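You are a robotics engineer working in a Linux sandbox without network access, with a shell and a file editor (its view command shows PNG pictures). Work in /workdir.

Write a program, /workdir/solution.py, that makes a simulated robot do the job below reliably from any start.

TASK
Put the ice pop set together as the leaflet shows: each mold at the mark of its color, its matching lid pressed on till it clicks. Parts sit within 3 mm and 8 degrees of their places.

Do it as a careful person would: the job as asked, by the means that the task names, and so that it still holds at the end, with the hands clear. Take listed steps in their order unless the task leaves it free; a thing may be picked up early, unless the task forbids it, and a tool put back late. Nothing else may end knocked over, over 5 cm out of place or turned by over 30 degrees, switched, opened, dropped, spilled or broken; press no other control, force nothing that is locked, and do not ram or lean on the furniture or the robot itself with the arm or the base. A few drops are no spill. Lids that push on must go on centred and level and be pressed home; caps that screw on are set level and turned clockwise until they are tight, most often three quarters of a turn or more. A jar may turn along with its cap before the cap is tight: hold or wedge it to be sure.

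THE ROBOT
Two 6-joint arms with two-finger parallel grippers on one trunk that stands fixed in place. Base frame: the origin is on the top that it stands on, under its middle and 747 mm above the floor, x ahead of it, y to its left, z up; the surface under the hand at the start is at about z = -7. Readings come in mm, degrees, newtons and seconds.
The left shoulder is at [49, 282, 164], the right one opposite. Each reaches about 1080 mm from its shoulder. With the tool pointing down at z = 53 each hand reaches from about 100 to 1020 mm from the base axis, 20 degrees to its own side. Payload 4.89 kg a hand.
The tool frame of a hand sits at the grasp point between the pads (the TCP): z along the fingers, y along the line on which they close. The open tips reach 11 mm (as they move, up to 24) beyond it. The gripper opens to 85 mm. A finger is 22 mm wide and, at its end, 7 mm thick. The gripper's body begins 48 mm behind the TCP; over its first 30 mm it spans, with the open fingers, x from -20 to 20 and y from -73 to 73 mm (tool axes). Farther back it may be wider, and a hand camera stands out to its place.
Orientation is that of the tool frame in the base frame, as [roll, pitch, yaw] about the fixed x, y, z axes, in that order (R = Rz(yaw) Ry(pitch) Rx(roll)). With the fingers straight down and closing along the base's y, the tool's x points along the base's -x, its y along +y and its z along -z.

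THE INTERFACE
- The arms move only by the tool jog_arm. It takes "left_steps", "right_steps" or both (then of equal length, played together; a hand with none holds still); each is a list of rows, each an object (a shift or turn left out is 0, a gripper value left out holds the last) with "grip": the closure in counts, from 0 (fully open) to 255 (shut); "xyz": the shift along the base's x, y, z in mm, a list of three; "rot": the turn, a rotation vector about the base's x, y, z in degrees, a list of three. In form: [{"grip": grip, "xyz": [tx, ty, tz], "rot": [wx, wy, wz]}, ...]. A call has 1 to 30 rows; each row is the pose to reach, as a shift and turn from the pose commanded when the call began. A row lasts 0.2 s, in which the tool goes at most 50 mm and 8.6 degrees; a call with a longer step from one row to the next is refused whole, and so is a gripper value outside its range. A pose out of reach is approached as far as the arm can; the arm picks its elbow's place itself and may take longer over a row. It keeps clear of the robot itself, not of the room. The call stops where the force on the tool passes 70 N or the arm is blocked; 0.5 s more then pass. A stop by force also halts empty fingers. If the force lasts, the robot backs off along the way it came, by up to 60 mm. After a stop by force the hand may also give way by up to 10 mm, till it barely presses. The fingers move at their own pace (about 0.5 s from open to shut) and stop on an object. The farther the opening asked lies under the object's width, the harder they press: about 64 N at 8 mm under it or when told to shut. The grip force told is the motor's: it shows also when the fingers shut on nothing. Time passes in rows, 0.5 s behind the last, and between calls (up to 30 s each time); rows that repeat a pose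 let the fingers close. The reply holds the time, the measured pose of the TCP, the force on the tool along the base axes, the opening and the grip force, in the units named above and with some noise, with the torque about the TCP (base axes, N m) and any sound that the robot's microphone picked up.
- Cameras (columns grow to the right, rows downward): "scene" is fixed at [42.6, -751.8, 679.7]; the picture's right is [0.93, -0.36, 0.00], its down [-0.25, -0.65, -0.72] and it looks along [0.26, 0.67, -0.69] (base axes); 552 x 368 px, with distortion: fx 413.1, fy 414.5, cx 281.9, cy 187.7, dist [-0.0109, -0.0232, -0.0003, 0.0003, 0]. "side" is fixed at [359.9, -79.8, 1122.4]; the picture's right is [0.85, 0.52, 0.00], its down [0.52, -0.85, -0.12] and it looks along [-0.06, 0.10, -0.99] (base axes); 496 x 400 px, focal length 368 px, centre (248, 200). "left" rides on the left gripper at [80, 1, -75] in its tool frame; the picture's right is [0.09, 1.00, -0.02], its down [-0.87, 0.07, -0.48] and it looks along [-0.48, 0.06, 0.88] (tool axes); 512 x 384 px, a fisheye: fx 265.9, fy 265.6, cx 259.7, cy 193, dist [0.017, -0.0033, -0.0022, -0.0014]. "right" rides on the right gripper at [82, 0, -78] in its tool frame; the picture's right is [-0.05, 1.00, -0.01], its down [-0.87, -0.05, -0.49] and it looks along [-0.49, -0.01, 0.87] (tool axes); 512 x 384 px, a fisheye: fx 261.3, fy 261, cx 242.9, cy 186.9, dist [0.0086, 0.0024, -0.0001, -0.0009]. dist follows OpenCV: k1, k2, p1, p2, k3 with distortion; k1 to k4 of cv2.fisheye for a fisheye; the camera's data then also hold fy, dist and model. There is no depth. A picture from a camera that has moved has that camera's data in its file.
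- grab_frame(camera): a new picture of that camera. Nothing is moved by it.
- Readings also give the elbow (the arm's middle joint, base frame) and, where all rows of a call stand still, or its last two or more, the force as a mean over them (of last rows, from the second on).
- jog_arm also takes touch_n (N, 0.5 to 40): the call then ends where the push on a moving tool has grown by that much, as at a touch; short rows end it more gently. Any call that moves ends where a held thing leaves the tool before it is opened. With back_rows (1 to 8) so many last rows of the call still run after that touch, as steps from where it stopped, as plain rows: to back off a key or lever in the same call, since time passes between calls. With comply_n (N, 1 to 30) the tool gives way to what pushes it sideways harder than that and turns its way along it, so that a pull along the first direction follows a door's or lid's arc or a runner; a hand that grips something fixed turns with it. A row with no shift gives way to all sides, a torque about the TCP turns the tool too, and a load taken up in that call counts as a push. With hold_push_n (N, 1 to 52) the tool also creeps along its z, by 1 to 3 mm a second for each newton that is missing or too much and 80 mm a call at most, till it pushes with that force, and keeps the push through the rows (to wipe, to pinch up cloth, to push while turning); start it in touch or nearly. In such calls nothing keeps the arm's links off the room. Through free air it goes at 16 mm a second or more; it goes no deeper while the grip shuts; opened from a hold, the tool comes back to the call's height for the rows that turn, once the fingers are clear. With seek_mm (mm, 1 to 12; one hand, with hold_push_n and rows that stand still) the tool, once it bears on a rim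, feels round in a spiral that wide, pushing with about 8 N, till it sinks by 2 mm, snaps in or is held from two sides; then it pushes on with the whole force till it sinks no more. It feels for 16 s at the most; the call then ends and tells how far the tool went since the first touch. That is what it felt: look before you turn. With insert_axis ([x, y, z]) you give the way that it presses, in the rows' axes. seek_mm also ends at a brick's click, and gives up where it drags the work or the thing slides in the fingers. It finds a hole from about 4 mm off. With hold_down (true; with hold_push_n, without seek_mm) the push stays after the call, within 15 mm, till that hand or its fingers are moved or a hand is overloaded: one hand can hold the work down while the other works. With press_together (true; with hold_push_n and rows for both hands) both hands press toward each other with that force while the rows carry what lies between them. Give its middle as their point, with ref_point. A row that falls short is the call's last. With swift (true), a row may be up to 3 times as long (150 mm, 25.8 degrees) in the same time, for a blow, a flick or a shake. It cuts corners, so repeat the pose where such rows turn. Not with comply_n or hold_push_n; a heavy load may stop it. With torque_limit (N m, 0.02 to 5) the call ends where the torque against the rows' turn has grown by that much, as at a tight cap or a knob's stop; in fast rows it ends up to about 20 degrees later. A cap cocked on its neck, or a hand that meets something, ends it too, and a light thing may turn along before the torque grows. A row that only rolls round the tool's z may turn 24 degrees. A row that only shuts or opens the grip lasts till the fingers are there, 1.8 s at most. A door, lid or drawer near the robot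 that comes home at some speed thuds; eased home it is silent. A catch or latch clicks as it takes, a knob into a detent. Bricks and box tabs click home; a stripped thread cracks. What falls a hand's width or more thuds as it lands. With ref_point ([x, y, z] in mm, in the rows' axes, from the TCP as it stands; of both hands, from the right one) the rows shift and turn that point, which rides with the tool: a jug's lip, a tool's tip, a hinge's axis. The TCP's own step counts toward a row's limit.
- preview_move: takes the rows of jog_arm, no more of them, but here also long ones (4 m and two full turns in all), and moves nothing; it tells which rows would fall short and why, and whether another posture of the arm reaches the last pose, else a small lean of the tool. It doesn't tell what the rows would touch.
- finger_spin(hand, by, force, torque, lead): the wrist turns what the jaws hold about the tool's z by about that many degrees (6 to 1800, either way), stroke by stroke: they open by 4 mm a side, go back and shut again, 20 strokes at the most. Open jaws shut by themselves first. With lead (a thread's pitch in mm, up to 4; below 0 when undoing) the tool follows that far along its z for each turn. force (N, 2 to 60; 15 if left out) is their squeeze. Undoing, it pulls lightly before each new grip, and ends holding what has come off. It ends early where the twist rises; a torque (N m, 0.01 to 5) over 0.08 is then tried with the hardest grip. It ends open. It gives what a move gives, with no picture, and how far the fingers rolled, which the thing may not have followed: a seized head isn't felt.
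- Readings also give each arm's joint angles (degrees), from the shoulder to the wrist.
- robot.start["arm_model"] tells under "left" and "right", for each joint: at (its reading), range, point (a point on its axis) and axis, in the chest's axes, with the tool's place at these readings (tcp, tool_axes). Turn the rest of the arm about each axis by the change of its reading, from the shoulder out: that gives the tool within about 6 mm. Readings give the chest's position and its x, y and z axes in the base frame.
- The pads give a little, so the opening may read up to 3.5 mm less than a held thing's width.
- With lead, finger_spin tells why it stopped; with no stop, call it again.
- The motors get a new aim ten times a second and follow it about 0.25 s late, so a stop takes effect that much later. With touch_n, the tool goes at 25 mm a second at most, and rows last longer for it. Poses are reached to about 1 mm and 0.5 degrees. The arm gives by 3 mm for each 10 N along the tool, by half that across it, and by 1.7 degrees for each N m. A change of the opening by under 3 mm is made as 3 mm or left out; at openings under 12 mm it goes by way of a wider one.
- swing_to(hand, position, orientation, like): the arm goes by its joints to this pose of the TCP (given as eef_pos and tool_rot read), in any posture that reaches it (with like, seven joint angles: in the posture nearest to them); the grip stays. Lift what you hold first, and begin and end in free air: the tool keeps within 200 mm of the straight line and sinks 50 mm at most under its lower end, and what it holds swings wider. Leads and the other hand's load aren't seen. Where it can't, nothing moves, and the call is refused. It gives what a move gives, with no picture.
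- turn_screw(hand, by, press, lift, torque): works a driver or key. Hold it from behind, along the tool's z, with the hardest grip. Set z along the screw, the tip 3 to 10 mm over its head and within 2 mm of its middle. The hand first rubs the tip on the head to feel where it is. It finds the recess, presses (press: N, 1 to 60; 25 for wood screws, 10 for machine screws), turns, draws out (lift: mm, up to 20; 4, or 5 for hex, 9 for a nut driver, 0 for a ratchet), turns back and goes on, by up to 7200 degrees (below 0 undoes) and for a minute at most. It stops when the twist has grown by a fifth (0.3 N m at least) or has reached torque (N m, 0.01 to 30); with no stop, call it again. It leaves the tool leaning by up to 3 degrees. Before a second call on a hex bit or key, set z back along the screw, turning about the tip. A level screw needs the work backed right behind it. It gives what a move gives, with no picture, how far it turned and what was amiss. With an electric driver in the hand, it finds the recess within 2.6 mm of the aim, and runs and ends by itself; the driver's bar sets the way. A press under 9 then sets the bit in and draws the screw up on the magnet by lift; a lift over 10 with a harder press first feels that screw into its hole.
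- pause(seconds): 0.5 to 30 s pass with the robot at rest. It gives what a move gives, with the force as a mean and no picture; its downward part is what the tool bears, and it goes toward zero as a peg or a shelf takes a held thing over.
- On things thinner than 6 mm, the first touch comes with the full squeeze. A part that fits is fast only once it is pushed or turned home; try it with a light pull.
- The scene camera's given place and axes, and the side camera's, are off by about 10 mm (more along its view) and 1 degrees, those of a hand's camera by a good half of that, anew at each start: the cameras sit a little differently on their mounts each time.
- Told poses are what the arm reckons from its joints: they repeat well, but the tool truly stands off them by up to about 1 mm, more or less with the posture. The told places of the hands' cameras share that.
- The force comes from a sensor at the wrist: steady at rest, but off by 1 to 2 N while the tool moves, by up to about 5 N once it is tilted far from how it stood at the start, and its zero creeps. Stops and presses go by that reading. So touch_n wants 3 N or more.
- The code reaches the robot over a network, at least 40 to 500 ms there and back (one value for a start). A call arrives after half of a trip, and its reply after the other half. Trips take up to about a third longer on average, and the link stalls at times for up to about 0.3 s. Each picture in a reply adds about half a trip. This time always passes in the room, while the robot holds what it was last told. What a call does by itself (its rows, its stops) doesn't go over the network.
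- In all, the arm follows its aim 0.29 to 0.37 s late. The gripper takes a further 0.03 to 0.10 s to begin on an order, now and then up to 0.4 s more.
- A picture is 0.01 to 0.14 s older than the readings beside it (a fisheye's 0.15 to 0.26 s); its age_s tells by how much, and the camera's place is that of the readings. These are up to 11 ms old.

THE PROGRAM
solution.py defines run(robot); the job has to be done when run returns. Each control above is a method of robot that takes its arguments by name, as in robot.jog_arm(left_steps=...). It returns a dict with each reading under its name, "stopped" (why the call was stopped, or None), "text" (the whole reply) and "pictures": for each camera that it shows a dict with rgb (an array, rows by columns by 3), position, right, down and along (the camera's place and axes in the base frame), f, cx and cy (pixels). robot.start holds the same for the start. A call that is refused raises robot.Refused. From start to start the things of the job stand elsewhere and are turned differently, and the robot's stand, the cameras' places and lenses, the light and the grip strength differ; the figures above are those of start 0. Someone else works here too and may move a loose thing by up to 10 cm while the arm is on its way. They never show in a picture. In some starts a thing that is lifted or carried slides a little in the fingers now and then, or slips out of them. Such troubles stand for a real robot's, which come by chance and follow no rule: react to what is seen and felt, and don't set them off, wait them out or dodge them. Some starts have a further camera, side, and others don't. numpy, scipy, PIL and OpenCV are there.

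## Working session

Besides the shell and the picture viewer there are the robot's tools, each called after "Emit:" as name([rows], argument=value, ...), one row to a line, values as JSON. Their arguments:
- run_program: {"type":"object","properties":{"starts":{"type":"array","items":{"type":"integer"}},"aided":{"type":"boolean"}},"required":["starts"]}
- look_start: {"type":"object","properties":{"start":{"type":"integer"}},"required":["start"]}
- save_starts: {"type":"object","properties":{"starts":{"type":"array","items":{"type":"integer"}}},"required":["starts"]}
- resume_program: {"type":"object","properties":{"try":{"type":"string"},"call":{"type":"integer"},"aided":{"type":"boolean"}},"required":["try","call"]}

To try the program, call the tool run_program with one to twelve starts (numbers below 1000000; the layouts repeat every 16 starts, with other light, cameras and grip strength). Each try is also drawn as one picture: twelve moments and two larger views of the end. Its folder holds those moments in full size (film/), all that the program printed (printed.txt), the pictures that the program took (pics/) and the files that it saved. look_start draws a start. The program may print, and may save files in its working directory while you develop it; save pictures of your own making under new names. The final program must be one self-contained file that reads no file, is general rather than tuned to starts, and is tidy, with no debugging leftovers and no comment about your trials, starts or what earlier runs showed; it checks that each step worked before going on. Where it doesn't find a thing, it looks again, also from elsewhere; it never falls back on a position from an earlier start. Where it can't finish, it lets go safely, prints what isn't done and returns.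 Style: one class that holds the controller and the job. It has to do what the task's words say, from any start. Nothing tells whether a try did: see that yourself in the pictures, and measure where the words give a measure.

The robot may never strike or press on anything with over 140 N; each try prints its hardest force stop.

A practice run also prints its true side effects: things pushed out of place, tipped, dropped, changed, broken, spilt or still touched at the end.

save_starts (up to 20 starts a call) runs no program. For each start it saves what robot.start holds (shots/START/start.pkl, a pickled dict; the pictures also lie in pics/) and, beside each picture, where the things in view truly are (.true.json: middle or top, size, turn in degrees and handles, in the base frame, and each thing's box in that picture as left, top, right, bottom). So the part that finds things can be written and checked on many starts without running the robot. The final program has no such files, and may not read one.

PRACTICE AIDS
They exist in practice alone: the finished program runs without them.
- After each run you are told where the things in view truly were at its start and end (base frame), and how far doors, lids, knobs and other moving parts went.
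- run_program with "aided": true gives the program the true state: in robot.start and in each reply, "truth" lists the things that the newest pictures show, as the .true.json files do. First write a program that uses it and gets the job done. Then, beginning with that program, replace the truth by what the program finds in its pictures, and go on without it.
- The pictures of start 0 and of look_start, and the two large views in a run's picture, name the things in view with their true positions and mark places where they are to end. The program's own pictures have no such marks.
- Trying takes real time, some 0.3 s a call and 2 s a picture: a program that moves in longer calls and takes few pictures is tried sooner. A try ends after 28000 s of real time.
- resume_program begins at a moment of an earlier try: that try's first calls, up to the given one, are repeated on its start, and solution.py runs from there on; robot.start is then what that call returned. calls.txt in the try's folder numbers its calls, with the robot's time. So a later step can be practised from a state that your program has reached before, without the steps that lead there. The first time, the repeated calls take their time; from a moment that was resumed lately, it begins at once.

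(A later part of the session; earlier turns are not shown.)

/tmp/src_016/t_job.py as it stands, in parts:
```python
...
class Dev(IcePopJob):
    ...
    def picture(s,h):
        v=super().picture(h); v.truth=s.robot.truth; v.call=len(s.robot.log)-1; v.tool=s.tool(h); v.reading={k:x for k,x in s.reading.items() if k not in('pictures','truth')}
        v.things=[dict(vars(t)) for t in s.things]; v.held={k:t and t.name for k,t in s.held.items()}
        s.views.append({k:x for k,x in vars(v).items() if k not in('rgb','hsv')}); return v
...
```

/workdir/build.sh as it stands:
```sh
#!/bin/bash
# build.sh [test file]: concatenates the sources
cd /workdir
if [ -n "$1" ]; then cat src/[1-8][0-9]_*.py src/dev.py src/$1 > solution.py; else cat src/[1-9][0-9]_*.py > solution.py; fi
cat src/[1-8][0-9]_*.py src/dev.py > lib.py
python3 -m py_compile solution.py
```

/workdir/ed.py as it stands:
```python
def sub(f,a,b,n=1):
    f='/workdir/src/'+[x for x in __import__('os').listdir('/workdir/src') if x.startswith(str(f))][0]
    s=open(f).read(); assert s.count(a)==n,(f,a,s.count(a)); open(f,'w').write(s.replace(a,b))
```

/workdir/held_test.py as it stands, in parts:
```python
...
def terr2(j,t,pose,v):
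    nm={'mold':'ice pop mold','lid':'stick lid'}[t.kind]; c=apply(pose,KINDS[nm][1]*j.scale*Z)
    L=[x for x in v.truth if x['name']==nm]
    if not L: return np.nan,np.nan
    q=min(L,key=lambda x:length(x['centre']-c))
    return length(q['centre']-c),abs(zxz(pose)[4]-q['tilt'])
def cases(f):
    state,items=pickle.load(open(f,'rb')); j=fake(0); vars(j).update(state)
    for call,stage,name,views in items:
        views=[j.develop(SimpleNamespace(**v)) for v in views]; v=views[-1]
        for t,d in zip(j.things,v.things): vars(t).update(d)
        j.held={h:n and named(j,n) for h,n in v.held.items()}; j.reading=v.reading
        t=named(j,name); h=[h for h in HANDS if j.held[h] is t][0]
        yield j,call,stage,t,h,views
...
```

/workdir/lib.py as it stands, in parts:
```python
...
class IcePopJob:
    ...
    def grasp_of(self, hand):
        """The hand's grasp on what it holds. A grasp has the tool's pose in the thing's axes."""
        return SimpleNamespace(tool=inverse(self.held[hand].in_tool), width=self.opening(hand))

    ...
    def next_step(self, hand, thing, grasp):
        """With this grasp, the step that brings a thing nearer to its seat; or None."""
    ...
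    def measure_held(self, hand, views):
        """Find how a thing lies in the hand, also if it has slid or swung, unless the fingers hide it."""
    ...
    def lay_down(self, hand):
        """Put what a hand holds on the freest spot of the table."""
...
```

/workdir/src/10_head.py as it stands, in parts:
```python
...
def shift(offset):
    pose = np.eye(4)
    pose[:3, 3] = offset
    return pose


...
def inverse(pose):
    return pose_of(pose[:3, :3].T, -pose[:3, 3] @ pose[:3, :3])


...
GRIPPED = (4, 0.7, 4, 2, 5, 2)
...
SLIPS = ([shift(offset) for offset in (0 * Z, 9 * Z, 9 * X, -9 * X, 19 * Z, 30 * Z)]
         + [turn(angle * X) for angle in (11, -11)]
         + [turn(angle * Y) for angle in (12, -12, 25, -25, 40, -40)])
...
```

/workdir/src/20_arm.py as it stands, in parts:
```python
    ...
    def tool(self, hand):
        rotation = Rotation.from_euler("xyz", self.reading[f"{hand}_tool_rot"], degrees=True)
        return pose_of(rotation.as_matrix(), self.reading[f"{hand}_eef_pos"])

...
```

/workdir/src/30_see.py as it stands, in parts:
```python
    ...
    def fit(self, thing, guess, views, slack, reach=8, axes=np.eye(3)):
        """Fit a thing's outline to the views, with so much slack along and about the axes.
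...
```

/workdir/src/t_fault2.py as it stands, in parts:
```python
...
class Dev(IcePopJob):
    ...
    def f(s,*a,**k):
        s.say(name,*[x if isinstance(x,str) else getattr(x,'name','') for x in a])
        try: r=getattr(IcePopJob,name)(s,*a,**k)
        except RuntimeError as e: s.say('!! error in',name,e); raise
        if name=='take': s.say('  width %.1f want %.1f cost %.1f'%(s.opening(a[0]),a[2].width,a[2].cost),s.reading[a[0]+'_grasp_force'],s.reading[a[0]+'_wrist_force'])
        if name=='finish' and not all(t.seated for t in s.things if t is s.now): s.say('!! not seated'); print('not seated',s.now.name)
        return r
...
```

```bash
cd /workdir && cat > a.py <<'EOF'
from held_test import *
def one(f):
    rows=[]
    for j,call,stage,t,h,views in cases(f):
        if stage!='pick' or t.kind=='frame': continue
        before=terr2(j,t,t.pose,views[-1]); tool=j.tool(h); pads=tool@shift(14*Z)
        F=[j.fit(t,pads@s@inverse(pads)@t.pose,views,GRIPPED,12,tool[:3,:3]) for s in SLIPS]
        rows.append((f[10:-4],call,t.name,before,[x.score for x in F],[x.merit for x in F],[terr2(j,t,x.pose,views[-1]) for x in F],F[0].seen))
    return rows
if __name__=='__main__':
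    R=sum(Pool(2).map(one,sorted(glob.glob('/tmp/held/*.pkl')),1),[])
    pickle.dump(R,open('/tmp/pickfits.pkl','wb'))
    for r in R:
        s=np.array(r[4]); k=np.argmax(s+0.07*(np.arange(len(s))==0))
        if r[3][0]>4 or r[3][1]>5 or r[6][k][0]>4 or r[6][k][1]>5:
            print(*r[:3],'before',np.round(r[3],1),'nom %.2f'%s[0],np.round(r[6][0],1),'best',k,'%.2f'%s[k],np.round(r[6][k],1))
EOF
ls /tmp/held | head -3; python3 a.py
```

```text
013_start0.pkl
013_start1.pkl
013_start13.pkl
013_start0 878 red lid before [1.2 0.1] nom 0.91 [2.7 1.9] best 1 1.00 [7.1 1.6]
013_start1 148 purple mold before [0.6 0. ] nom 0.75 [5.8 7.3] best 0 0.75 [5.8 7.3]
013_start13 818 orange lid before [1.6 0.1] nom 0.90 [2.9 0.2] best 1 0.98 [6. 2.]
013_start18 639 green lid before [1.2 0.7] nom 0.93 [1.1 0.4] best 3 1.00 [5.6 2.1]
013_start6 343 yellow mold before [3.3 0.3] nom 0.64 [7.9 5.9] best 8 0.78 [7.1 8.7]
013_start6 637 green lid before [5. 1.] nom 0.95 [3.6 0.9] best 0 0.95 [3.6 0.9]
013_start6 768 green lid before [2.  0.6] nom 0.45 [1.8 0.4] best 2 0.54 [7.  0.5]
013_start6 813 green lid before [4.4 0.5] nom 0.58 [5.8 0.8] best 0 0.58 [5.8 0.8]
013_start6 1175 red lid before [2.  0.2] nom 0.60 [4.3 0.8] best 9 0.68 [ 3.3 11.9]
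013_start6 1227 red lid before [2.5 0.8] nom 0.53 [2.7 0.7] best 1 0.62 [12.5  0.4]
013_start6 1275 red lid before [2.  0.5] nom 0.72 [7.  3.1] best 0 0.72 [7.  3.1]
013_start6 1298 red lid before [2.2 0.9] nom 0.73 [7.  1.9] best 0 0.73 [7.  1.9]
013_start7 289 green mold before [1.3 0. ] nom 0.79 [1.6 1. ] best 8 0.87 [ 3.9 17.7]
013_start9 753 orange lid before [1.6 0.5] nom 0.84 [2.8 0.4] best 3 0.93 [5.3 1.8]
014_start20 663 yellow lid before [0.9 1.1] nom 0.92 [0.7 0.7] best 1 1.00 [7.1 4.3]
014_start20 793 red lid before [0.9 0.2] nom 0.00 [0.9 0.2] best 11 0.80 [13.8 18.8]
014_start24 572 green lid before [0.5 0.5] nom 0.00 [0.5 0.5] best 9 0.62 [ 6.5 10.3]
014_start26 662 yellow lid before [0.9 0.8] nom 0.70 [2.3 0.1] best 1 0.79 [6.9 2. ]
014_start28 263 green mold before [1.5 0.2] nom 0.89 [3.8 5.3] best 0 0.89 [3.8 5.3]
014_start30 268 green mold before [1.5 1.1] nom 0.87 [5.6 7.6] best 2 0.96 [4.3 1.7]
014_start30 697 yellow mold before [1.8 0.3] nom 0.82 [1.7 0.7] best 9 0.90 [4.3 4.5]
014_start30 741 yellow mold before [0.9 0.1] nom 0.82 [0.5 0.8] best 2 0.92 [4.  2.8]
014_start30 763 yellow mold before [0.9 0.1] nom 0.78 [1.  0.5] best 8 0.86 [6. 7.]
014_start31 581 blue lid before [1.2 0.3] nom 0.87 [0.9 0.2] best 3 1.00 [6.5 2. ]
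014_start6 321 yellow mold before [1.8 0.5] nom 0.67 [4.1 5.5] best 0 0.67 [4.1 5.5]
015_start22 355 yellow mold before [1.7 0.8] nom 0.90 [4.3 6.9] best 0 0.90 [4.3 6.9]
015_start22 779 red lid before [0.9 0.4] nom 0.61 [4.8 1.3] best 9 0.73 [ 6.8 13.2]
015_start27 607 green lid before [0.6 0.1] nom 0.71 [0.8 0.3] best 8 0.92 [ 6.7 11. ]
015_start30 657 green lid before [31.   4.2] nom 0.03 [30.2  4.4] best 5 1.00 [2.6 4.1]
015_start46 392 orange mold before [0.5 0.2] nom 0.63 [0.8 0. ] best 10 0.82 [ 5.  19.7]
016_start35 518 orange mold before [0.6 0.3] nom 0.75 [1.3 0.6] best 8 0.88 [ 5.5 19.7]
016_start35 998 orange lid before [0.8 0.6] nom 0.90 [1.  0.1] best 1 1.00 [8.  3.1]
016_start35 1274 red lid before [1.8 0.3] nom 0.88 [3.1 0.4] best 1 0.98 [6.3 1. ]
016_start41 544 yellow mold before [0.8 0.1] nom 0.87 [2.  5.8] best 0 0.87 [2.  5.8]
016_start41 1073 orange lid before [0.3 0.3] nom 0.77 [1.2 0. ] best 1 0.90 [5.5 2.3]
016_start41 1218 red lid before [0.8 0.2] nom 0.86 [2.1 0.4] best 3 1.00 [4.1 0.4]
017_start32 319 purple mold before [2.1 0.2] nom 0.88 [6.5 6.9] best 0 0.88 [6.5 6.9]
017_start32 1075 green lid before [0.6 0.4] nom 0.00 [0.6 0.4] best 2 1.00 [5.6 2.6]
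017_start39 693 purple lid before [1.2 1.8] nom 0.00 [1.2 1.8] best 11 0.24 [ 8.4 21. ]
017_start39 718 purple lid before [1.2 0.2] nom 0.00 [1.2 0.2] best 11 0.30 [ 9.6 24.4]
017_start39 925 green lid before [1.2 0.7] nom 0.93 [2.6 0.6] best 9 1.00 [ 3.3 10.7]
017_start39 997 yellow lid before [2.9 2.1] nom 0.29 [2.5 2. ] best 6 0.39 [4.7 4.9]
017_start44 1003 purple lid before [0.8 0.1] nom 0.00 [0.8 0.1] best 1 1.00 [6.3 0.2]
017_start53 395 blue mold before [1.2 0.8] nom 0.93 [4.5 1. ] best 0 0.93 [4.5 1. ]
017_start53 1135 green lid before [0.4 0.6] nom 0.88 [5.5 0.7] best 1 0.96 [8.2 1.2]
017_start53 1200 yellow lid before [1.1 0.3] nom 0.88 [0.9 0. ] best 3 1.00 [5.  1.9]
019_start32 500 yellow mold before [1.3 0.5] nom 0.71 [1.  0.6] best 9 0.95 [4.2 9.6]
019_start32 525 yellow mold before [0.4 0.7] nom 0.72 [0.4 1.1] best 9 0.97 [4.9 9.3]
019_start32 549 yellow mold before [0.8 0.1] nom 0.74 [0.6 0.5] best 9 0.98 [ 5.9 10.2]
019_start32 573 yellow mold before [0.7 0.1] nom 0.73 [1.  0.6] best 9 0.96 [ 5.7 10.2]
019_start32 597 yellow mold before [1.2 0.4] nom 0.74 [0.7 0.2] best 9 0.97 [5.3 9.9]
019_start32 621 yellow mold before [0.5 0.2] nom 0.71 [0.8 0.5] best 9 0.96 [4.8 9.7]
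019_start32 644 yellow mold before [1.4 0.5] nom 0.65 [0.9 0.1] best 9 0.91 [ 5.4 10.4]
019_start32 807 red mold before [4.1 0.4] nom 0.98 [1.6 0.9] best 0 0.98 [1.6 0.9]
019_start32 874 yellow mold before [0.7 0.3] nom 0.68 [6.3 5.9] best 8 0.80 [ 4.4 15.8]
019_start32 1169 green lid before [0.9 0.1] nom 0.92 [0.8 0.5] best 3 1.00 [4.7 1.3]
019_start39 654 orange mold before [0.8 2. ] nom 0.83 [1.  0.5] best 8 0.99 [2.5 9.9]
019_start39 688 orange mold before [0.8 0.4] nom 0.86 [5.4 8.1] best 0 0.86 [5.4 8.1]
019_start39 1049 blue lid before [0.5 0.2] nom 0.88 [2.2 0.3] best 9 1.00 [ 3.3 10.8]
019_start39 1108 green lid before [1.  0.3] nom 0.91 [2.6 0.4] best 9 0.99 [3.3 9.8]
019_start39 1140 green lid before [0.2 0.1] nom 0.91 [0.3 0.2] best 11 1.00 [12.8 22.1]
019_start39 1257 yellow lid before [1.  1.2] nom 0.92 [0.9 0.9] best 3 1.00 [5.9 0.8]
019_start44 369 green mold before [5.2 5.9] nom 0.96 [0.8 2.9] best 0 0.96 [0.8 2.9]
019_start44 393 green mold before [0.7 0. ] nom 0.81 [0.4 0.4] best 8 0.89 [5.8 8.1]
019_start44 581 yellow mold before [4.3 1.7] nom 0.85 [1.5 1. ] best 9 0.92 [5.4 5.6]
019_start44 690 orange mold before [1.2 2. ] nom 0.54 [0.5 0. ] best 9 0.64 [2.2 6.5]
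019_start44 1220 green lid before [0.7 0. ] nom 0.72 [5.2 0.9] best 1 0.83 [9.5 1.4]
019_start44 1386 yellow lid before [0.6 0. ] nom 0.00 [0.6 0. ] best 9 1.00 [7.  8.4]
019_start58 683 purple lid before [0.9 0.2] nom 0.72 [1.4 0.2] best 9 0.94 [ 4.  11.6]
019_start58 995 yellow lid before [1.1 0.1] nom 0.30 [1.1 0.1] best 7 0.71 [6.  1.4]
```

```bash
cd /workdir && python3 - <<'EOF'
from ed import sub
sub(60,"""step=15)
        self.measure_held(hand, [self.picture(hand)])
""","""step=15)
""")
sub(70,"""                else:
                    step = (self.held[hand] is thing and failures < 3
                            and self.next_step(hand, thing, self.grasp_of(hand)))
                    (step or partial(self.lay_down, hand))()
                failures = 0
""","""                elif self.held[hand] is thing and failures < 3 and (
                        step := self.next_step(hand, thing, self.grasp_of(hand))):
                    step()
                else:
                    self.lay_down(hand)
                    thing.troubles = min(thing.troubles + 1, 5)
                failures = 0
""")
EOF
./build.sh t_job.py; python3 --version; python3 held_test.py x v | grep -v ' pick '
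```

```text
Python 3.13.15
mold hand_over 207 unseen 2 score 0.884 p5 0.66 bad before 26 bad after 12 mean [1.43 1.69]
mold after 202 unseen 0 score 0.863 p5 0.66 bad before 9 bad after 9 mean [1.32 1.53]
mold set_in 174 unseen 0 score 0.919 p5 0.72 bad before 10 bad after 1 mean [1.23 0.77]
lid hand_over 133 unseen 0 score 0.926 p5 0.82 bad before 5 bad after 1 mean [1.   0.51]
lid after 126 unseen 0 score 0.931 p5 0.83 bad before 0 bad after 0 mean [0.94 0.28]
lid set_in 177 unseen 8 score 0.869 p5 0.37 bad before 25 bad after 17 mean [1.71 0.95]
013_start13 373 hand_over yellow mold 1 [ 0.7  8.1 16.   8.2 15.5]
013_start13 385 after yellow mold 1 [ 0.5  7.7 13.3  7.7 14.1]
013_start6 350 hand_over yellow mold 1 [ 0.6  6.5  9.2  7.4 10. ]
013_start6 362 after yellow mold 1 [0.7 6.  5.8 4.  6.7]
013_start6 687 set_in green lid 1 [ 0.4  3.2 10.9  1.6  5.8]
013_start6 731 set_in green lid 1 [ 0.4 11.7  1.8 12.7  0.5]
013_start6 738 set_in green lid 1 [ 0.3 11.9  2.7 13.7  2.1]
013_start6 745 set_in green lid 0 [ 0.3 12.2  1.8 12.2  1.8]
013_start6 819 set_in green lid 0 [ 0.3  3.9 11.7  3.9 11.7]
013_start6 1086 set_in red lid 0 [0.3 7.4 3.6 7.4 3.6]
013_start6 1093 set_in red lid 0 [0.4 7.6 3.6 7.6 3.6]
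013_start6 1100 set_in red lid 0 [0.3 7.6 3.6 7.6 3.6]
013_start6 1130 set_in red lid 1 [ 0.4 12.4  0.8 14.9  4.3]
013_start6 1137 set_in red lid 1 [ 0.5 11.7  0.8 13.3  0.8]
013_start6 1181 set_in red lid 1 [0.4 8.  2.8 8.9 3.5]
013_start6 1188 set_in red lid 0 [0.3 8.2 2.8 8.2 2.8]
013_start6 1195 set_in red lid 0 [0.3 8.4 2.5 8.4 2.5]
013_start6 1202 set_in red lid 0 [0.3 8.1 2.3 8.1 2.3]
014_start24 401 after orange mold 1 [0.6 1.  0.8 4.4 0.4]
014_start26 338 hand_over yellow mold 1 [0.7 0.7 0.9 5.6 9.2]
014_start26 350 after yellow mold 1 [ 0.6  5.9  9.   5.4 10.2]
014_start26 358 set_in yellow mold 1 [0.8 5.2 9.8 3.5 9.3]
014_start6 328 hand_over yellow mold 1 [0.7 3.  6.2 5.7 8.3]
015_start22 296 hand_over green mold 1 [0.7 1.8 1.  3.9 5.1]
015_start22 374 after yellow mold 1 [0.7 3.2 0.8 4.2 1.3]
015_start22 786 set_in red lid 1 [ 0.5  6.7 12.6  7.6 11.4]
015_start22 813 set_in red lid 1 [ 0.7  8.4 10.5  5.3  7.8]
015_start27 614 hand_over green lid 1 [ 0.8  6.7 11.9  1.8  5.5]
016_start35 475 after yellow mold 1 [ 0.8  0.5  0.4  4.2 10.7]
017_start32 326 hand_over purple mold 1 [0.8 5.5 7.  5.1 8. ]
017_start32 338 after purple mold 1 [0.8 5.8 8.  4.5 8.6]
019_start32 881 hand_over yellow mold 1 [ 0.6  5.1 15.7  7.9 11.3]
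019_start32 897 hand_over yellow mold 1 [ 0.6  7.6 16.1  6.6 12.2]
019_start32 909 after yellow mold 1 [ 0.7  7.4 11.9  5.6 12.5]
019_start39 695 hand_over orange mold 1 [ 0.7  6.3  8.1  6.  10.1]
019_start39 707 after orange mold 1 [ 0.7  6.8  9.9  6.1 11. ]
019_start44 698 hand_over orange mold 1 [0.4 1.8 6.7 1.  6.5]
019_start44 709 hand_over orange mold 0 [0.4 1.3 6.  1.3 6. ]
019_start44 717 hand_over orange mold 0 [0.4 1.5 6.  1.5 6. ]
019_start58 1002 set_in yellow lid 1 [0.6 6.5 7.8 6.3 3.5]
```

Emit:
run_program(starts=[38,34,42,43,45,49,51,62], aided=true)

```text
start 38: the program ran to its end; ended at 1854 s after 975 calls; force stops 0; side effects: none; picture: runs/020_start38/film.png
truly, at the start (base frame, mm): ice pop stand middle [231.0, 14.0, 35.0], turned 162.0 degrees; mold frame middle [462.0, 32.0, 20.0], turned -91.0 degrees; ice pop mold middle [393.0, 286.0, 15.0], turned -83.0 degrees; ice pop mold middle [218.0, 215.0, 15.0], turned -101.0 degrees; ice pop mold middle [342.0, 210.0, 15.0], turned 88.0 degrees; ice pop mold middle [293.0, 423.0, 15.0], turned -84.0 degrees; ice pop mold middle [460.0, 392.0, 15.0], turned 81.0 degrees; ice pop mold middle [214.0, 326.0, 15.0], turned -82.0 degrees; stick lid middle [232.0, -349.0, 57.0], turned 94.0 degrees; stick lid middle [455.0, -229.0, 18.0], turned 143.0 degrees; stick lid middle [274.0, -180.0, 18.0], turned 18.0 degrees; stick lid middle [171.0, -344.0, 57.0], turned -101.0 degrees; stick lid middle [429.0, -369.0, 18.0], turned -25.0 degrees; stick lid middle [239.0, -261.0, 57.0], turned -87.0 degrees; ice pop set leaflet middle [687.0, 3.0, 141.0], turned -90.0 degrees
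truly, at the end (base frame, mm): ice pop stand middle [231.0, 13.0, 35.0], turned 162.0 degrees; mold frame middle [231.0, 13.0, 79.0], turned -18.0 degrees; ice pop mold middle [156.0, 4.0, 54.0], turned 162.0 degrees; ice pop mold middle [221.0, -17.0, 54.0], turned -18.0 degrees; ice pop mold middle [288.0, -39.0, 54.0], turned 162.0 degrees; ice pop mold middle [175.0, 65.0, 54.0], turned -18.0 degrees; ice pop mold middle [241.0, 43.0, 54.0], turned -18.0 degrees; ice pop mold middle [308.0, 22.0, 54.0], turned 163.0 degrees; stick lid middle [156.0, 4.0, 90.0], turned -18.0 degrees; stick lid middle [221.0, -17.0, 90.0], turned -18.0 degrees; stick lid middle [288.0, -39.0, 90.0], turned -17.0 degrees; stick lid middle [175.0, 65.0, 90.0], turned 162.0 degrees; stick lid middle [241.0, 43.0, 90.0], turned -18.0 degrees; stick lid middle [308.0, 22.0, 90.0], turned -17.0 degrees
yellow mold: the yellow mold hasn't gone in
yellow mold: the yellow mold hasn't gone in
yellow mold: the yellow mold hasn't gone in
not seated green lid
not seated red lid
The set is put together.

start 34: the program ran to its end; ended at 1511 s after 870 calls; force stops 0; side effects: none; picture: runs/020_start34/film.png
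truly, at the start (base frame, mm): ice pop stand middle [205.0, 33.0, 32.0], turned -3.0 degrees; mold frame middle [448.0, -75.0, 16.0], turned -77.0 degrees; ice pop mold middle [272.0, 322.0, 11.0], turned -133.0 degrees; ice pop mold middle [447.0, 137.0, 11.0], turned -88.0 degrees; ice pop mold middle [334.0, 425.0, 11.0], turned -90.0 degrees; ice pop mold middle [543.0, 395.0, 11.0], turned -74.0 degrees; ice pop mold middle [216.0, 236.0, 11.0], turned -115.0 degrees; ice pop mold middle [417.0, 296.0, 11.0], turned -79.0 degrees; stick lid middle [324.0, -417.0, 15.0], turned 94.0 degrees; stick lid middle [477.0, -330.0, 15.0], turned -57.0 degrees; stick lid middle [260.0, -174.0, 25.0], turned -62.0 degrees; stick lid middle [36.0, -166.0, 15.0], turned 133.0 degrees; stick lid middle [383.0, -459.0, 15.0], turned 55.0 degrees; stick lid middle [295.0, -237.0, 54.0], turned 88.0 degrees; ice pop set leaflet middle [667.0, -95.0, 131.0], turned -97.0 degrees
truly, at the end (base frame, mm): ice pop stand middle [207.0, 33.0, 32.0], turned -4.0 degrees; mold frame middle [206.0, 33.0, 77.0], turned -4.0 degrees; ice pop mold middle [133.0, 4.0, 51.0], turned -4.0 degrees; ice pop mold middle [203.0, 0.0, 51.0], turned -3.0 degrees; ice pop mold middle [275.0, -3.0, 51.0], turned -4.0 degrees; ice pop mold middle [138.0, 70.0, 51.0], turned -4.0 degrees; ice pop mold middle [208.0, 66.0, 51.0], turned 177.0 degrees; ice pop mold middle [279.0, 61.0, 51.0], turned -3.0 degrees; stick lid middle [133.0, 4.0, 88.0], turned -3.0 degrees; stick lid middle [203.0, 0.0, 88.0], turned 177.0 degrees; stick lid middle [275.0, -3.0, 88.0], turned 177.0 degrees; stick lid middle [138.0, 70.0, 88.0], turned -3.0 degrees; stick lid middle [208.0, 66.0, 88.0], turned -3.0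 degrees; stick lid middle [279.0, 61.0, 88.0], turned -3.0 degrees
The set is put together.

start 42: the program ran to its end; ended at 1500 s after 847 calls; force stops 0; side effects: none; picture: runs/020_start42/film.png
truly, at the start (base frame, mm): ice pop stand middle [269.0, -60.0, 24.0], turned -102.0 degrees; mold frame middle [492.0, -84.0, 9.0], turned -100.0 degrees; ice pop mold middle [418.0, 242.0, 5.0], turned -102.0 degrees; ice pop mold middle [451.0, 350.0, 5.0], turned -101.0 degrees; ice pop mold middle [325.0, 365.0, 5.0], turned -59.0 degrees; ice pop mold middle [457.0, 161.0, 5.0], turned 91.0 degrees; ice pop mold middle [172.0, 195.0, 5.0], turned 70.0 degrees; ice pop mold middle [280.0, 204.0, 5.0], turned -85.0 degrees; stick lid middle [389.0, -507.0, 8.0], turned 44.0 degrees; stick lid middle [429.0, -278.0, 8.0], turned -5.0 degrees; stick lid middle [212.0, -228.0, 8.0], turned 71.0 degrees; stick lid middle [306.0, -326.0, 44.0], turned 83.0 degrees; stick lid middle [582.0, -339.0, 8.0], turned 136.0 degrees; stick lid middle [254.0, -412.0, 44.0], turned -73.0 degrees; ice pop set leaflet middle [689.0, -54.0, 123.0], turned -96.0 degrees; drying block middle [309.0, -367.0, 18.0], turned -86.0 degrees
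truly, at the end (base frame, mm): ice pop stand middle [271.0, -58.0, 24.0], turned -102.0 degrees; mold frame middle [271.0, -58.0, 65.0], turned 78.0 degrees; ice pop mold middle [287.0, -128.0, 42.0], turned 79.0 degrees; ice pop mold middle [300.0, -63.0, 42.0], turned 78.0 degrees; ice pop mold middle [314.0, 1.0, 42.0], turned 78.0 degrees; ice pop mold middle [229.0, -116.0, 42.0], turned 79.0 degrees; ice pop mold middle [241.0, -52.0, 42.0], turned 79.0 degrees; ice pop mold middle [255.0, 13.0, 42.0], turned 77.0 degrees; stick lid middle [287.0, -128.0, 76.0], turned -101.0 degrees; stick lid middle [300.0, -63.0, 76.0], turned -101.0 degrees; stick lid middle [314.0, 1.0, 76.0], turned -101.0 degrees; stick lid middle [229.0, -116.0, 76.0], turned 78.0 degrees; stick lid middle [241.0, -52.0, 76.0], turned -102.0 degrees; stick lid middle [255.0, 13.0, 76.0], turned 78.0 degrees
The set is put together.

start 43: the program ran to its end; ended at 1718 s after 892 calls; force stops 0; side effects: none; picture: runs/020_start43/film.png
truly, at the start (base frame, mm): ice pop stand middle [204.0, -20.0, 32.0], turned -134.0 degrees; mold frame middle [458.0, -41.0, 17.0], turned -90.0 degrees; ice pop mold middle [201.0, 195.0, 12.0], turned -136.0 degrees; ice pop mold middle [417.0, 299.0, 12.0], turned -57.0 degrees; ice pop mold middle [326.0, 463.0, 12.0], turned -126.0 degrees; ice pop mold middle [448.0, 453.0, 12.0], turned -94.0 degrees; ice pop mold middle [333.0, 183.0, 12.0], turned -67.0 degrees; ice pop mold middle [287.0, 331.0, 12.0], turned -122.0 degrees; stick lid middle [332.0, -426.0, 16.0], turned -66.0 degrees; stick lid middle [339.0, -232.0, 53.0], turned -101.0 degrees; stick lid middle [162.0, -209.0, 16.0], turned 169.0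 degrees; stick lid middle [248.0, -413.0, 16.0], turned -163.0 degrees; stick lid middle [504.0, -297.0, 16.0], turned 141.0 degrees; stick lid middle [399.0, -243.0, 53.0], turned 78.0 degrees; ice pop set leaflet middle [688.0, -10.0, 122.0], turned -99.0 degrees; drying block middle [331.0, -274.0, 26.0], turned -101.0 degrees
truly, at the end (base frame, mm): ice pop stand middle [203.0, -21.0, 32.0], turned -135.0 degrees; mold frame middle [203.0, -20.0, 75.0], turned -135.0 degrees; ice pop mold middle [229.0, 52.0, 50.0], turned 45.0 degrees; ice pop mold middle [180.0, 1.0, 50.0], turned 45.0 degrees; ice pop mold middle [132.0, -46.0, 50.0], turned 46.0 degrees; ice pop mold middle [272.0, 6.0, 50.0], turned 45.0 degrees; ice pop mold middle [225.0, -42.0, 50.0], turned 45.0 degrees; ice pop mold middle [177.0, -90.0, 50.0], turned 45.0 degrees; stick lid middle [229.0, 52.0, 86.0], turned -134.0 degrees; stick lid middle [180.0, 1.0, 86.0], turned -135.0 degrees; stick lid middle [132.0, -46.0, 86.0], turned -134.0 degrees; stick lid middle [272.0, 6.0, 86.0], turned -135.0 degrees; stick lid middle [225.0, -42.0, 86.0], turned -134.0 degrees; stick lid middle [177.0, -90.0, 86.0], turned 46.0 degrees
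yellow lid: the yellow lid hasn't gone in
red lid: the red lid has slid in the right hand
The set is put together.

start 45: the program ran to its end; ended at 2383 s after 1238 calls; force stops 0; side effects: none; picture: runs/020_start45/film.png
truly, at the start (base frame, mm): ice pop stand middle [233.0, -58.0, 33.0], turned -121.0 degrees; mold frame middle [478.0, -61.0, 17.0], turned -99.0 degrees; ice pop mold middle [302.0, 186.0, 12.0], turned 87.0 degrees; ice pop mold middle [489.0, 148.0, 12.0], turned -62.0 degrees; ice pop mold middle [203.0, 312.0, 12.0], turned -98.0 degrees; ice pop mold middle [487.0, 384.0, 12.0], turned -104.0 degrees; ice pop mold middle [523.0, 260.0, 12.0], turned 94.0 degrees; ice pop mold middle [334.0, 262.0, 12.0], turned -84.0 degrees; stick lid middle [403.0, -642.0, 1.0], turned 175.0 degrees; stick lid middle [417.0, -276.0, 16.0], turned 67.0 degrees; stick lid middle [303.0, -314.0, 56.0], turned 89.0 degrees; stick lid middle [233.0, -447.0, 56.0], turned -48.0 degrees; stick lid middle [552.0, -326.0, 16.0], turned 156.0 degrees; stick lid middle [239.0, -313.0, 56.0], turned 89.0 degrees; ice pop set leaflet middle [700.0, -54.0, 129.0], turned -94.0 degrees; drying block middle [302.0, -359.0, 26.0], turned -91.0 degrees
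truly, at the end (base frame, mm): ice pop stand middle [232.0, -60.0, 33.0], turned -122.0 degrees; mold frame middle [231.0, -60.0, 79.0], turned -122.0 degrees; ice pop mold middle [242.0, 18.0, 53.0], turned 58.0 degrees; ice pop mold middle [203.0, -43.0, 53.0], turned 58.0 degrees; ice pop mold middle [164.0, -105.0, 53.0], turned 58.0 degrees; ice pop mold middle [297.0, -16.0, 53.0], turned 58.0 degrees; ice pop mold middle [260.0, -78.0, 53.0], turned 58.0 degrees; ice pop mold middle [222.0, -140.0, 53.0], turned 58.0 degrees; stick lid middle [403.0, -642.0, 1.0], turned 175.0 degrees; stick lid middle [203.0, -43.0, 91.0], turned 58.0 degrees; stick lid middle [164.0, -105.0, 91.0], turned 58.0 degrees; stick lid middle [297.0, -16.0, 91.0], turned -122.0 degrees; stick lid middle [260.0, -78.0, 91.0], turned -122.0 degrees; stick lid middle [222.0, -140.0, 91.0], turned 59.0 degrees; drying block middle [303.0, -359.0, 26.0], turned -91.0 degrees
not seated green lid
red lid: the red lid isn't found
red lid: the red lid isn't found
red lid: the red lid isn't found
red lid: the red lid isn't found
red lid: the red lid isn't found
red lid: the red lid isn't found
red lid: the red lid isn't found
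red lid: the red lid isn't found
red lid: the red lid isn't found
red lid: the red lid isn't found
red lid: the red lid isn't found
red lid: the red lid isn't found
Giving up: a step of the leaflet can't be finished
Not in place: red lid

start 49: the program ran to its end; ended at 1564 s after 846 calls; force stops 0; side effects: none; picture: runs/020_start49/film.png
truly, at the start (base frame, mm): ice pop stand middle [230.0, -51.0, 29.0], turned 154.0 degrees; mold frame middle [491.0, -16.0, 14.0], turned -79.0 degrees; ice pop mold middle [405.0, 271.0, 9.0], turned -95.0 degrees; ice pop mold middle [191.0, 183.0, 9.0], turned 107.0 degrees; ice pop mold middle [164.0, 306.0, 9.0], turned -71.0 degrees; ice pop mold middle [415.0, 163.0, 9.0], turned 104.0 degrees; ice pop mold middle [304.0, 151.0, 9.0], turned 76.0 degrees; ice pop mold middle [354.0, 435.0, 9.0], turned 84.0 degrees; stick lid middle [463.0, -496.0, 13.0], turned -1.0 degrees; stick lid middle [456.0, -235.0, 51.0], turned -77.0 degrees; stick lid middle [234.0, -247.0, 13.0], turned 170.0 degrees; stick lid middle [337.0, -426.0, 13.0], turned -83.0 degrees; stick lid middle [521.0, -298.0, 13.0], turned -13.0 degrees; stick lid middle [396.0, -243.0, 51.0], turned 98.0 degrees; drying block middle [402.0, -285.0, 23.0], turned -82.0 degrees; ice pop set leaflet middle [706.0, -73.0, 129.0], turned -91.0 degrees
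truly, at the end (base frame, mm): ice pop stand middle [231.0, -52.0, 29.0], turned 153.0 degrees; mold frame middle [232.0, -52.0, 72.0], turned 153.0 degrees; ice pop mold middle [307.0, -54.0, 48.0], turned 154.0 degrees; ice pop mold middle [246.0, -24.0, 48.0], turned -26.0 degrees; ice pop mold middle [185.0, 7.0, 48.0], turned 154.0 degrees; ice pop mold middle [279.0, -110.0, 48.0], turned -26.0 degrees; ice pop mold middle [219.0, -79.0, 48.0], turned -27.0 degrees; ice pop mold middle [158.0, -50.0, 48.0], turned -27.0 degrees; stick lid middle [307.0, -54.0, 83.0], turned -27.0 degrees; stick lid middle [246.0, -24.0, 83.0], turned 154.0 degrees; stick lid middle [185.0, 7.0, 83.0], turned -27.0 degrees; stick lid middle [279.0, -110.0, 83.0], turned -27.0 degrees; stick lid middle [219.0, -79.0, 83.0], turned 153.0 degrees; stick lid middle [158.0, -50.0, 83.0], turned -27.0 degrees
The set is put together.

start 51: the program ran to its end; ended at 1588 s after 879 calls; force stops 0; side effects: none; picture: runs/020_start51/film.png
truly, at the start (base frame, mm): ice pop stand middle [253.0, -18.0, 31.0], turned -176.0 degrees; mold frame middle [486.0, -1.0, 16.0], turned -110.0 degrees; ice pop mold middle [473.0, 391.0, 11.0], turned -131.0 degrees; ice pop mold middle [352.0, 412.0, 11.0], turned -113.0 degrees; ice pop mold middle [487.0, 292.0, 11.0], turned -85.0 degrees; ice pop mold middle [342.0, 233.0, 11.0], turned -80.0 degrees; ice pop mold middle [495.0, 197.0, 11.0], turned -88.0 degrees; ice pop mold middle [316.0, 325.0, 11.0], turned -84.0 degrees; stick lid middle [349.0, -436.0, 15.0], turned -101.0 degrees; stick lid middle [575.0, -309.0, 15.0], turned 127.0 degrees; stick lid middle [225.0, -188.0, 15.0], turned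 -89.0 degrees; stick lid middle [125.0, -178.0, 15.0], turned 123.0 degrees; stick lid middle [381.0, -353.0, 51.0], turned 95.0 degrees; stick lid middle [433.0, -196.0, 15.0], turned 92.0 degrees; ice pop set leaflet middle [699.0, -39.0, 121.0], turned -101.0 degrees; drying block middle [320.0, -317.0, 24.0], turned -85.0 degrees
truly, at the end (base frame, mm): ice pop stand middle [254.0, -20.0, 31.0], turned -177.0 degrees; mold frame middle [255.0, -20.0, 72.0], turned 3.0 degrees; ice pop mold middle [191.0, -54.0, 48.0], turned 3.0 degrees; ice pop mold middle [257.0, -50.0, 48.0], turned 3.0 degrees; ice pop mold middle [323.0, -46.0, 48.0], turned -176.0 degrees; ice pop mold middle [189.0, 5.0, 48.0], turned 3.0 degrees; ice pop mold middle [254.0, 9.0, 48.0], turned 3.0 degrees; ice pop mold middle [318.0, 12.0, 48.0], turned -177.0 degrees; stick lid middle [191.0, -54.0, 83.0], turned 4.0 degrees; stick lid middle [257.0, -50.0, 83.0], turned 3.0 degrees; stick lid middle [323.0, -46.0, 83.0], turned 4.0 degrees; stick lid middle [189.0, 5.0, 83.0], turned 3.0 degrees; stick lid middle [254.0, 9.0, 83.0], turned 4.0 degrees; stick lid middle [318.0, 12.0, 83.0], turned 2.0 degrees
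The set is put together.

start 62: the program ran to its end; ended at 1663 s after 836 calls; force stops 0; side effects: none; picture: runs/020_start62/film.png
truly, at the start (base frame, mm): ice pop stand middle [194.0, -8.0, 34.0], turned 53.0 degrees; mold frame middle [468.0, -64.0, 18.0], turned -89.0 degrees; ice pop mold middle [450.0, 253.0, 13.0], turned -72.0 degrees; ice pop mold middle [244.0, 375.0, 13.0], turned -86.0 degrees; ice pop mold middle [448.0, 121.0, 13.0], turned 94.0 degrees; ice pop mold middle [585.0, 326.0, 13.0], turned -73.0 degrees; ice pop mold middle [329.0, 196.0, 13.0], turned 67.0 degrees; ice pop mold middle [210.0, 266.0, 13.0], turned -107.0 degrees; stick lid middle [336.0, -544.0, 17.0], turned 22.0 degrees; stick lid middle [561.0, -388.0, 17.0], turned -168.0 degrees; stick lid middle [328.0, -273.0, 55.0], turned 82.0 degrees; stick lid middle [244.0, -391.0, 55.0], turned -147.0 degrees; stick lid middle [444.0, -483.0, 17.0], turned -28.0 degrees; stick lid middle [267.0, -264.0, 55.0], turned 82.0 degrees; ice pop set leaflet middle [701.0, -98.0, 141.0], turned -95.0 degrees; drying block middle [322.0, -316.0, 27.0], turned -98.0 degrees
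truly, at the end (base frame, mm): ice pop stand middle [192.0, -11.0, 34.0], turned 52.0 degrees; mold frame middle [192.0, -11.0, 77.0], turned -128.0 degrees; ice pop mold middle [209.0, 63.0, 52.0], turned 52.0 degrees; ice pop mold middle [168.0, 9.0, 52.0], turned 52.0 degrees; ice pop mold middle [125.0, -45.0, 52.0], turned 53.0 degrees; ice pop mold middle [259.0, 24.0, 52.0], turned 52.0 degrees; ice pop mold middle [217.0, -30.0, 52.0], turned 52.0 degrees; ice pop mold middle [175.0, -85.0, 52.0], turned 52.0 degrees; stick lid middle [209.0, 63.0, 89.0], turned -127.0 degrees; stick lid middle [168.0, 9.0, 89.0], turned -128.0 degrees; stick lid middle [125.0, -45.0, 89.0], turned 53.0 degrees; stick lid middle [259.0, 24.0, 89.0], turned -128.0 degrees; stick lid middle [217.0, -30.0, 89.0], turned -128.0 degrees; stick lid middle [175.0, -85.0, 89.0], turned -127.0 degrees; drying block middle [322.0, -316.0, 27.0], turned -98.0 degrees
The set is put together.
```

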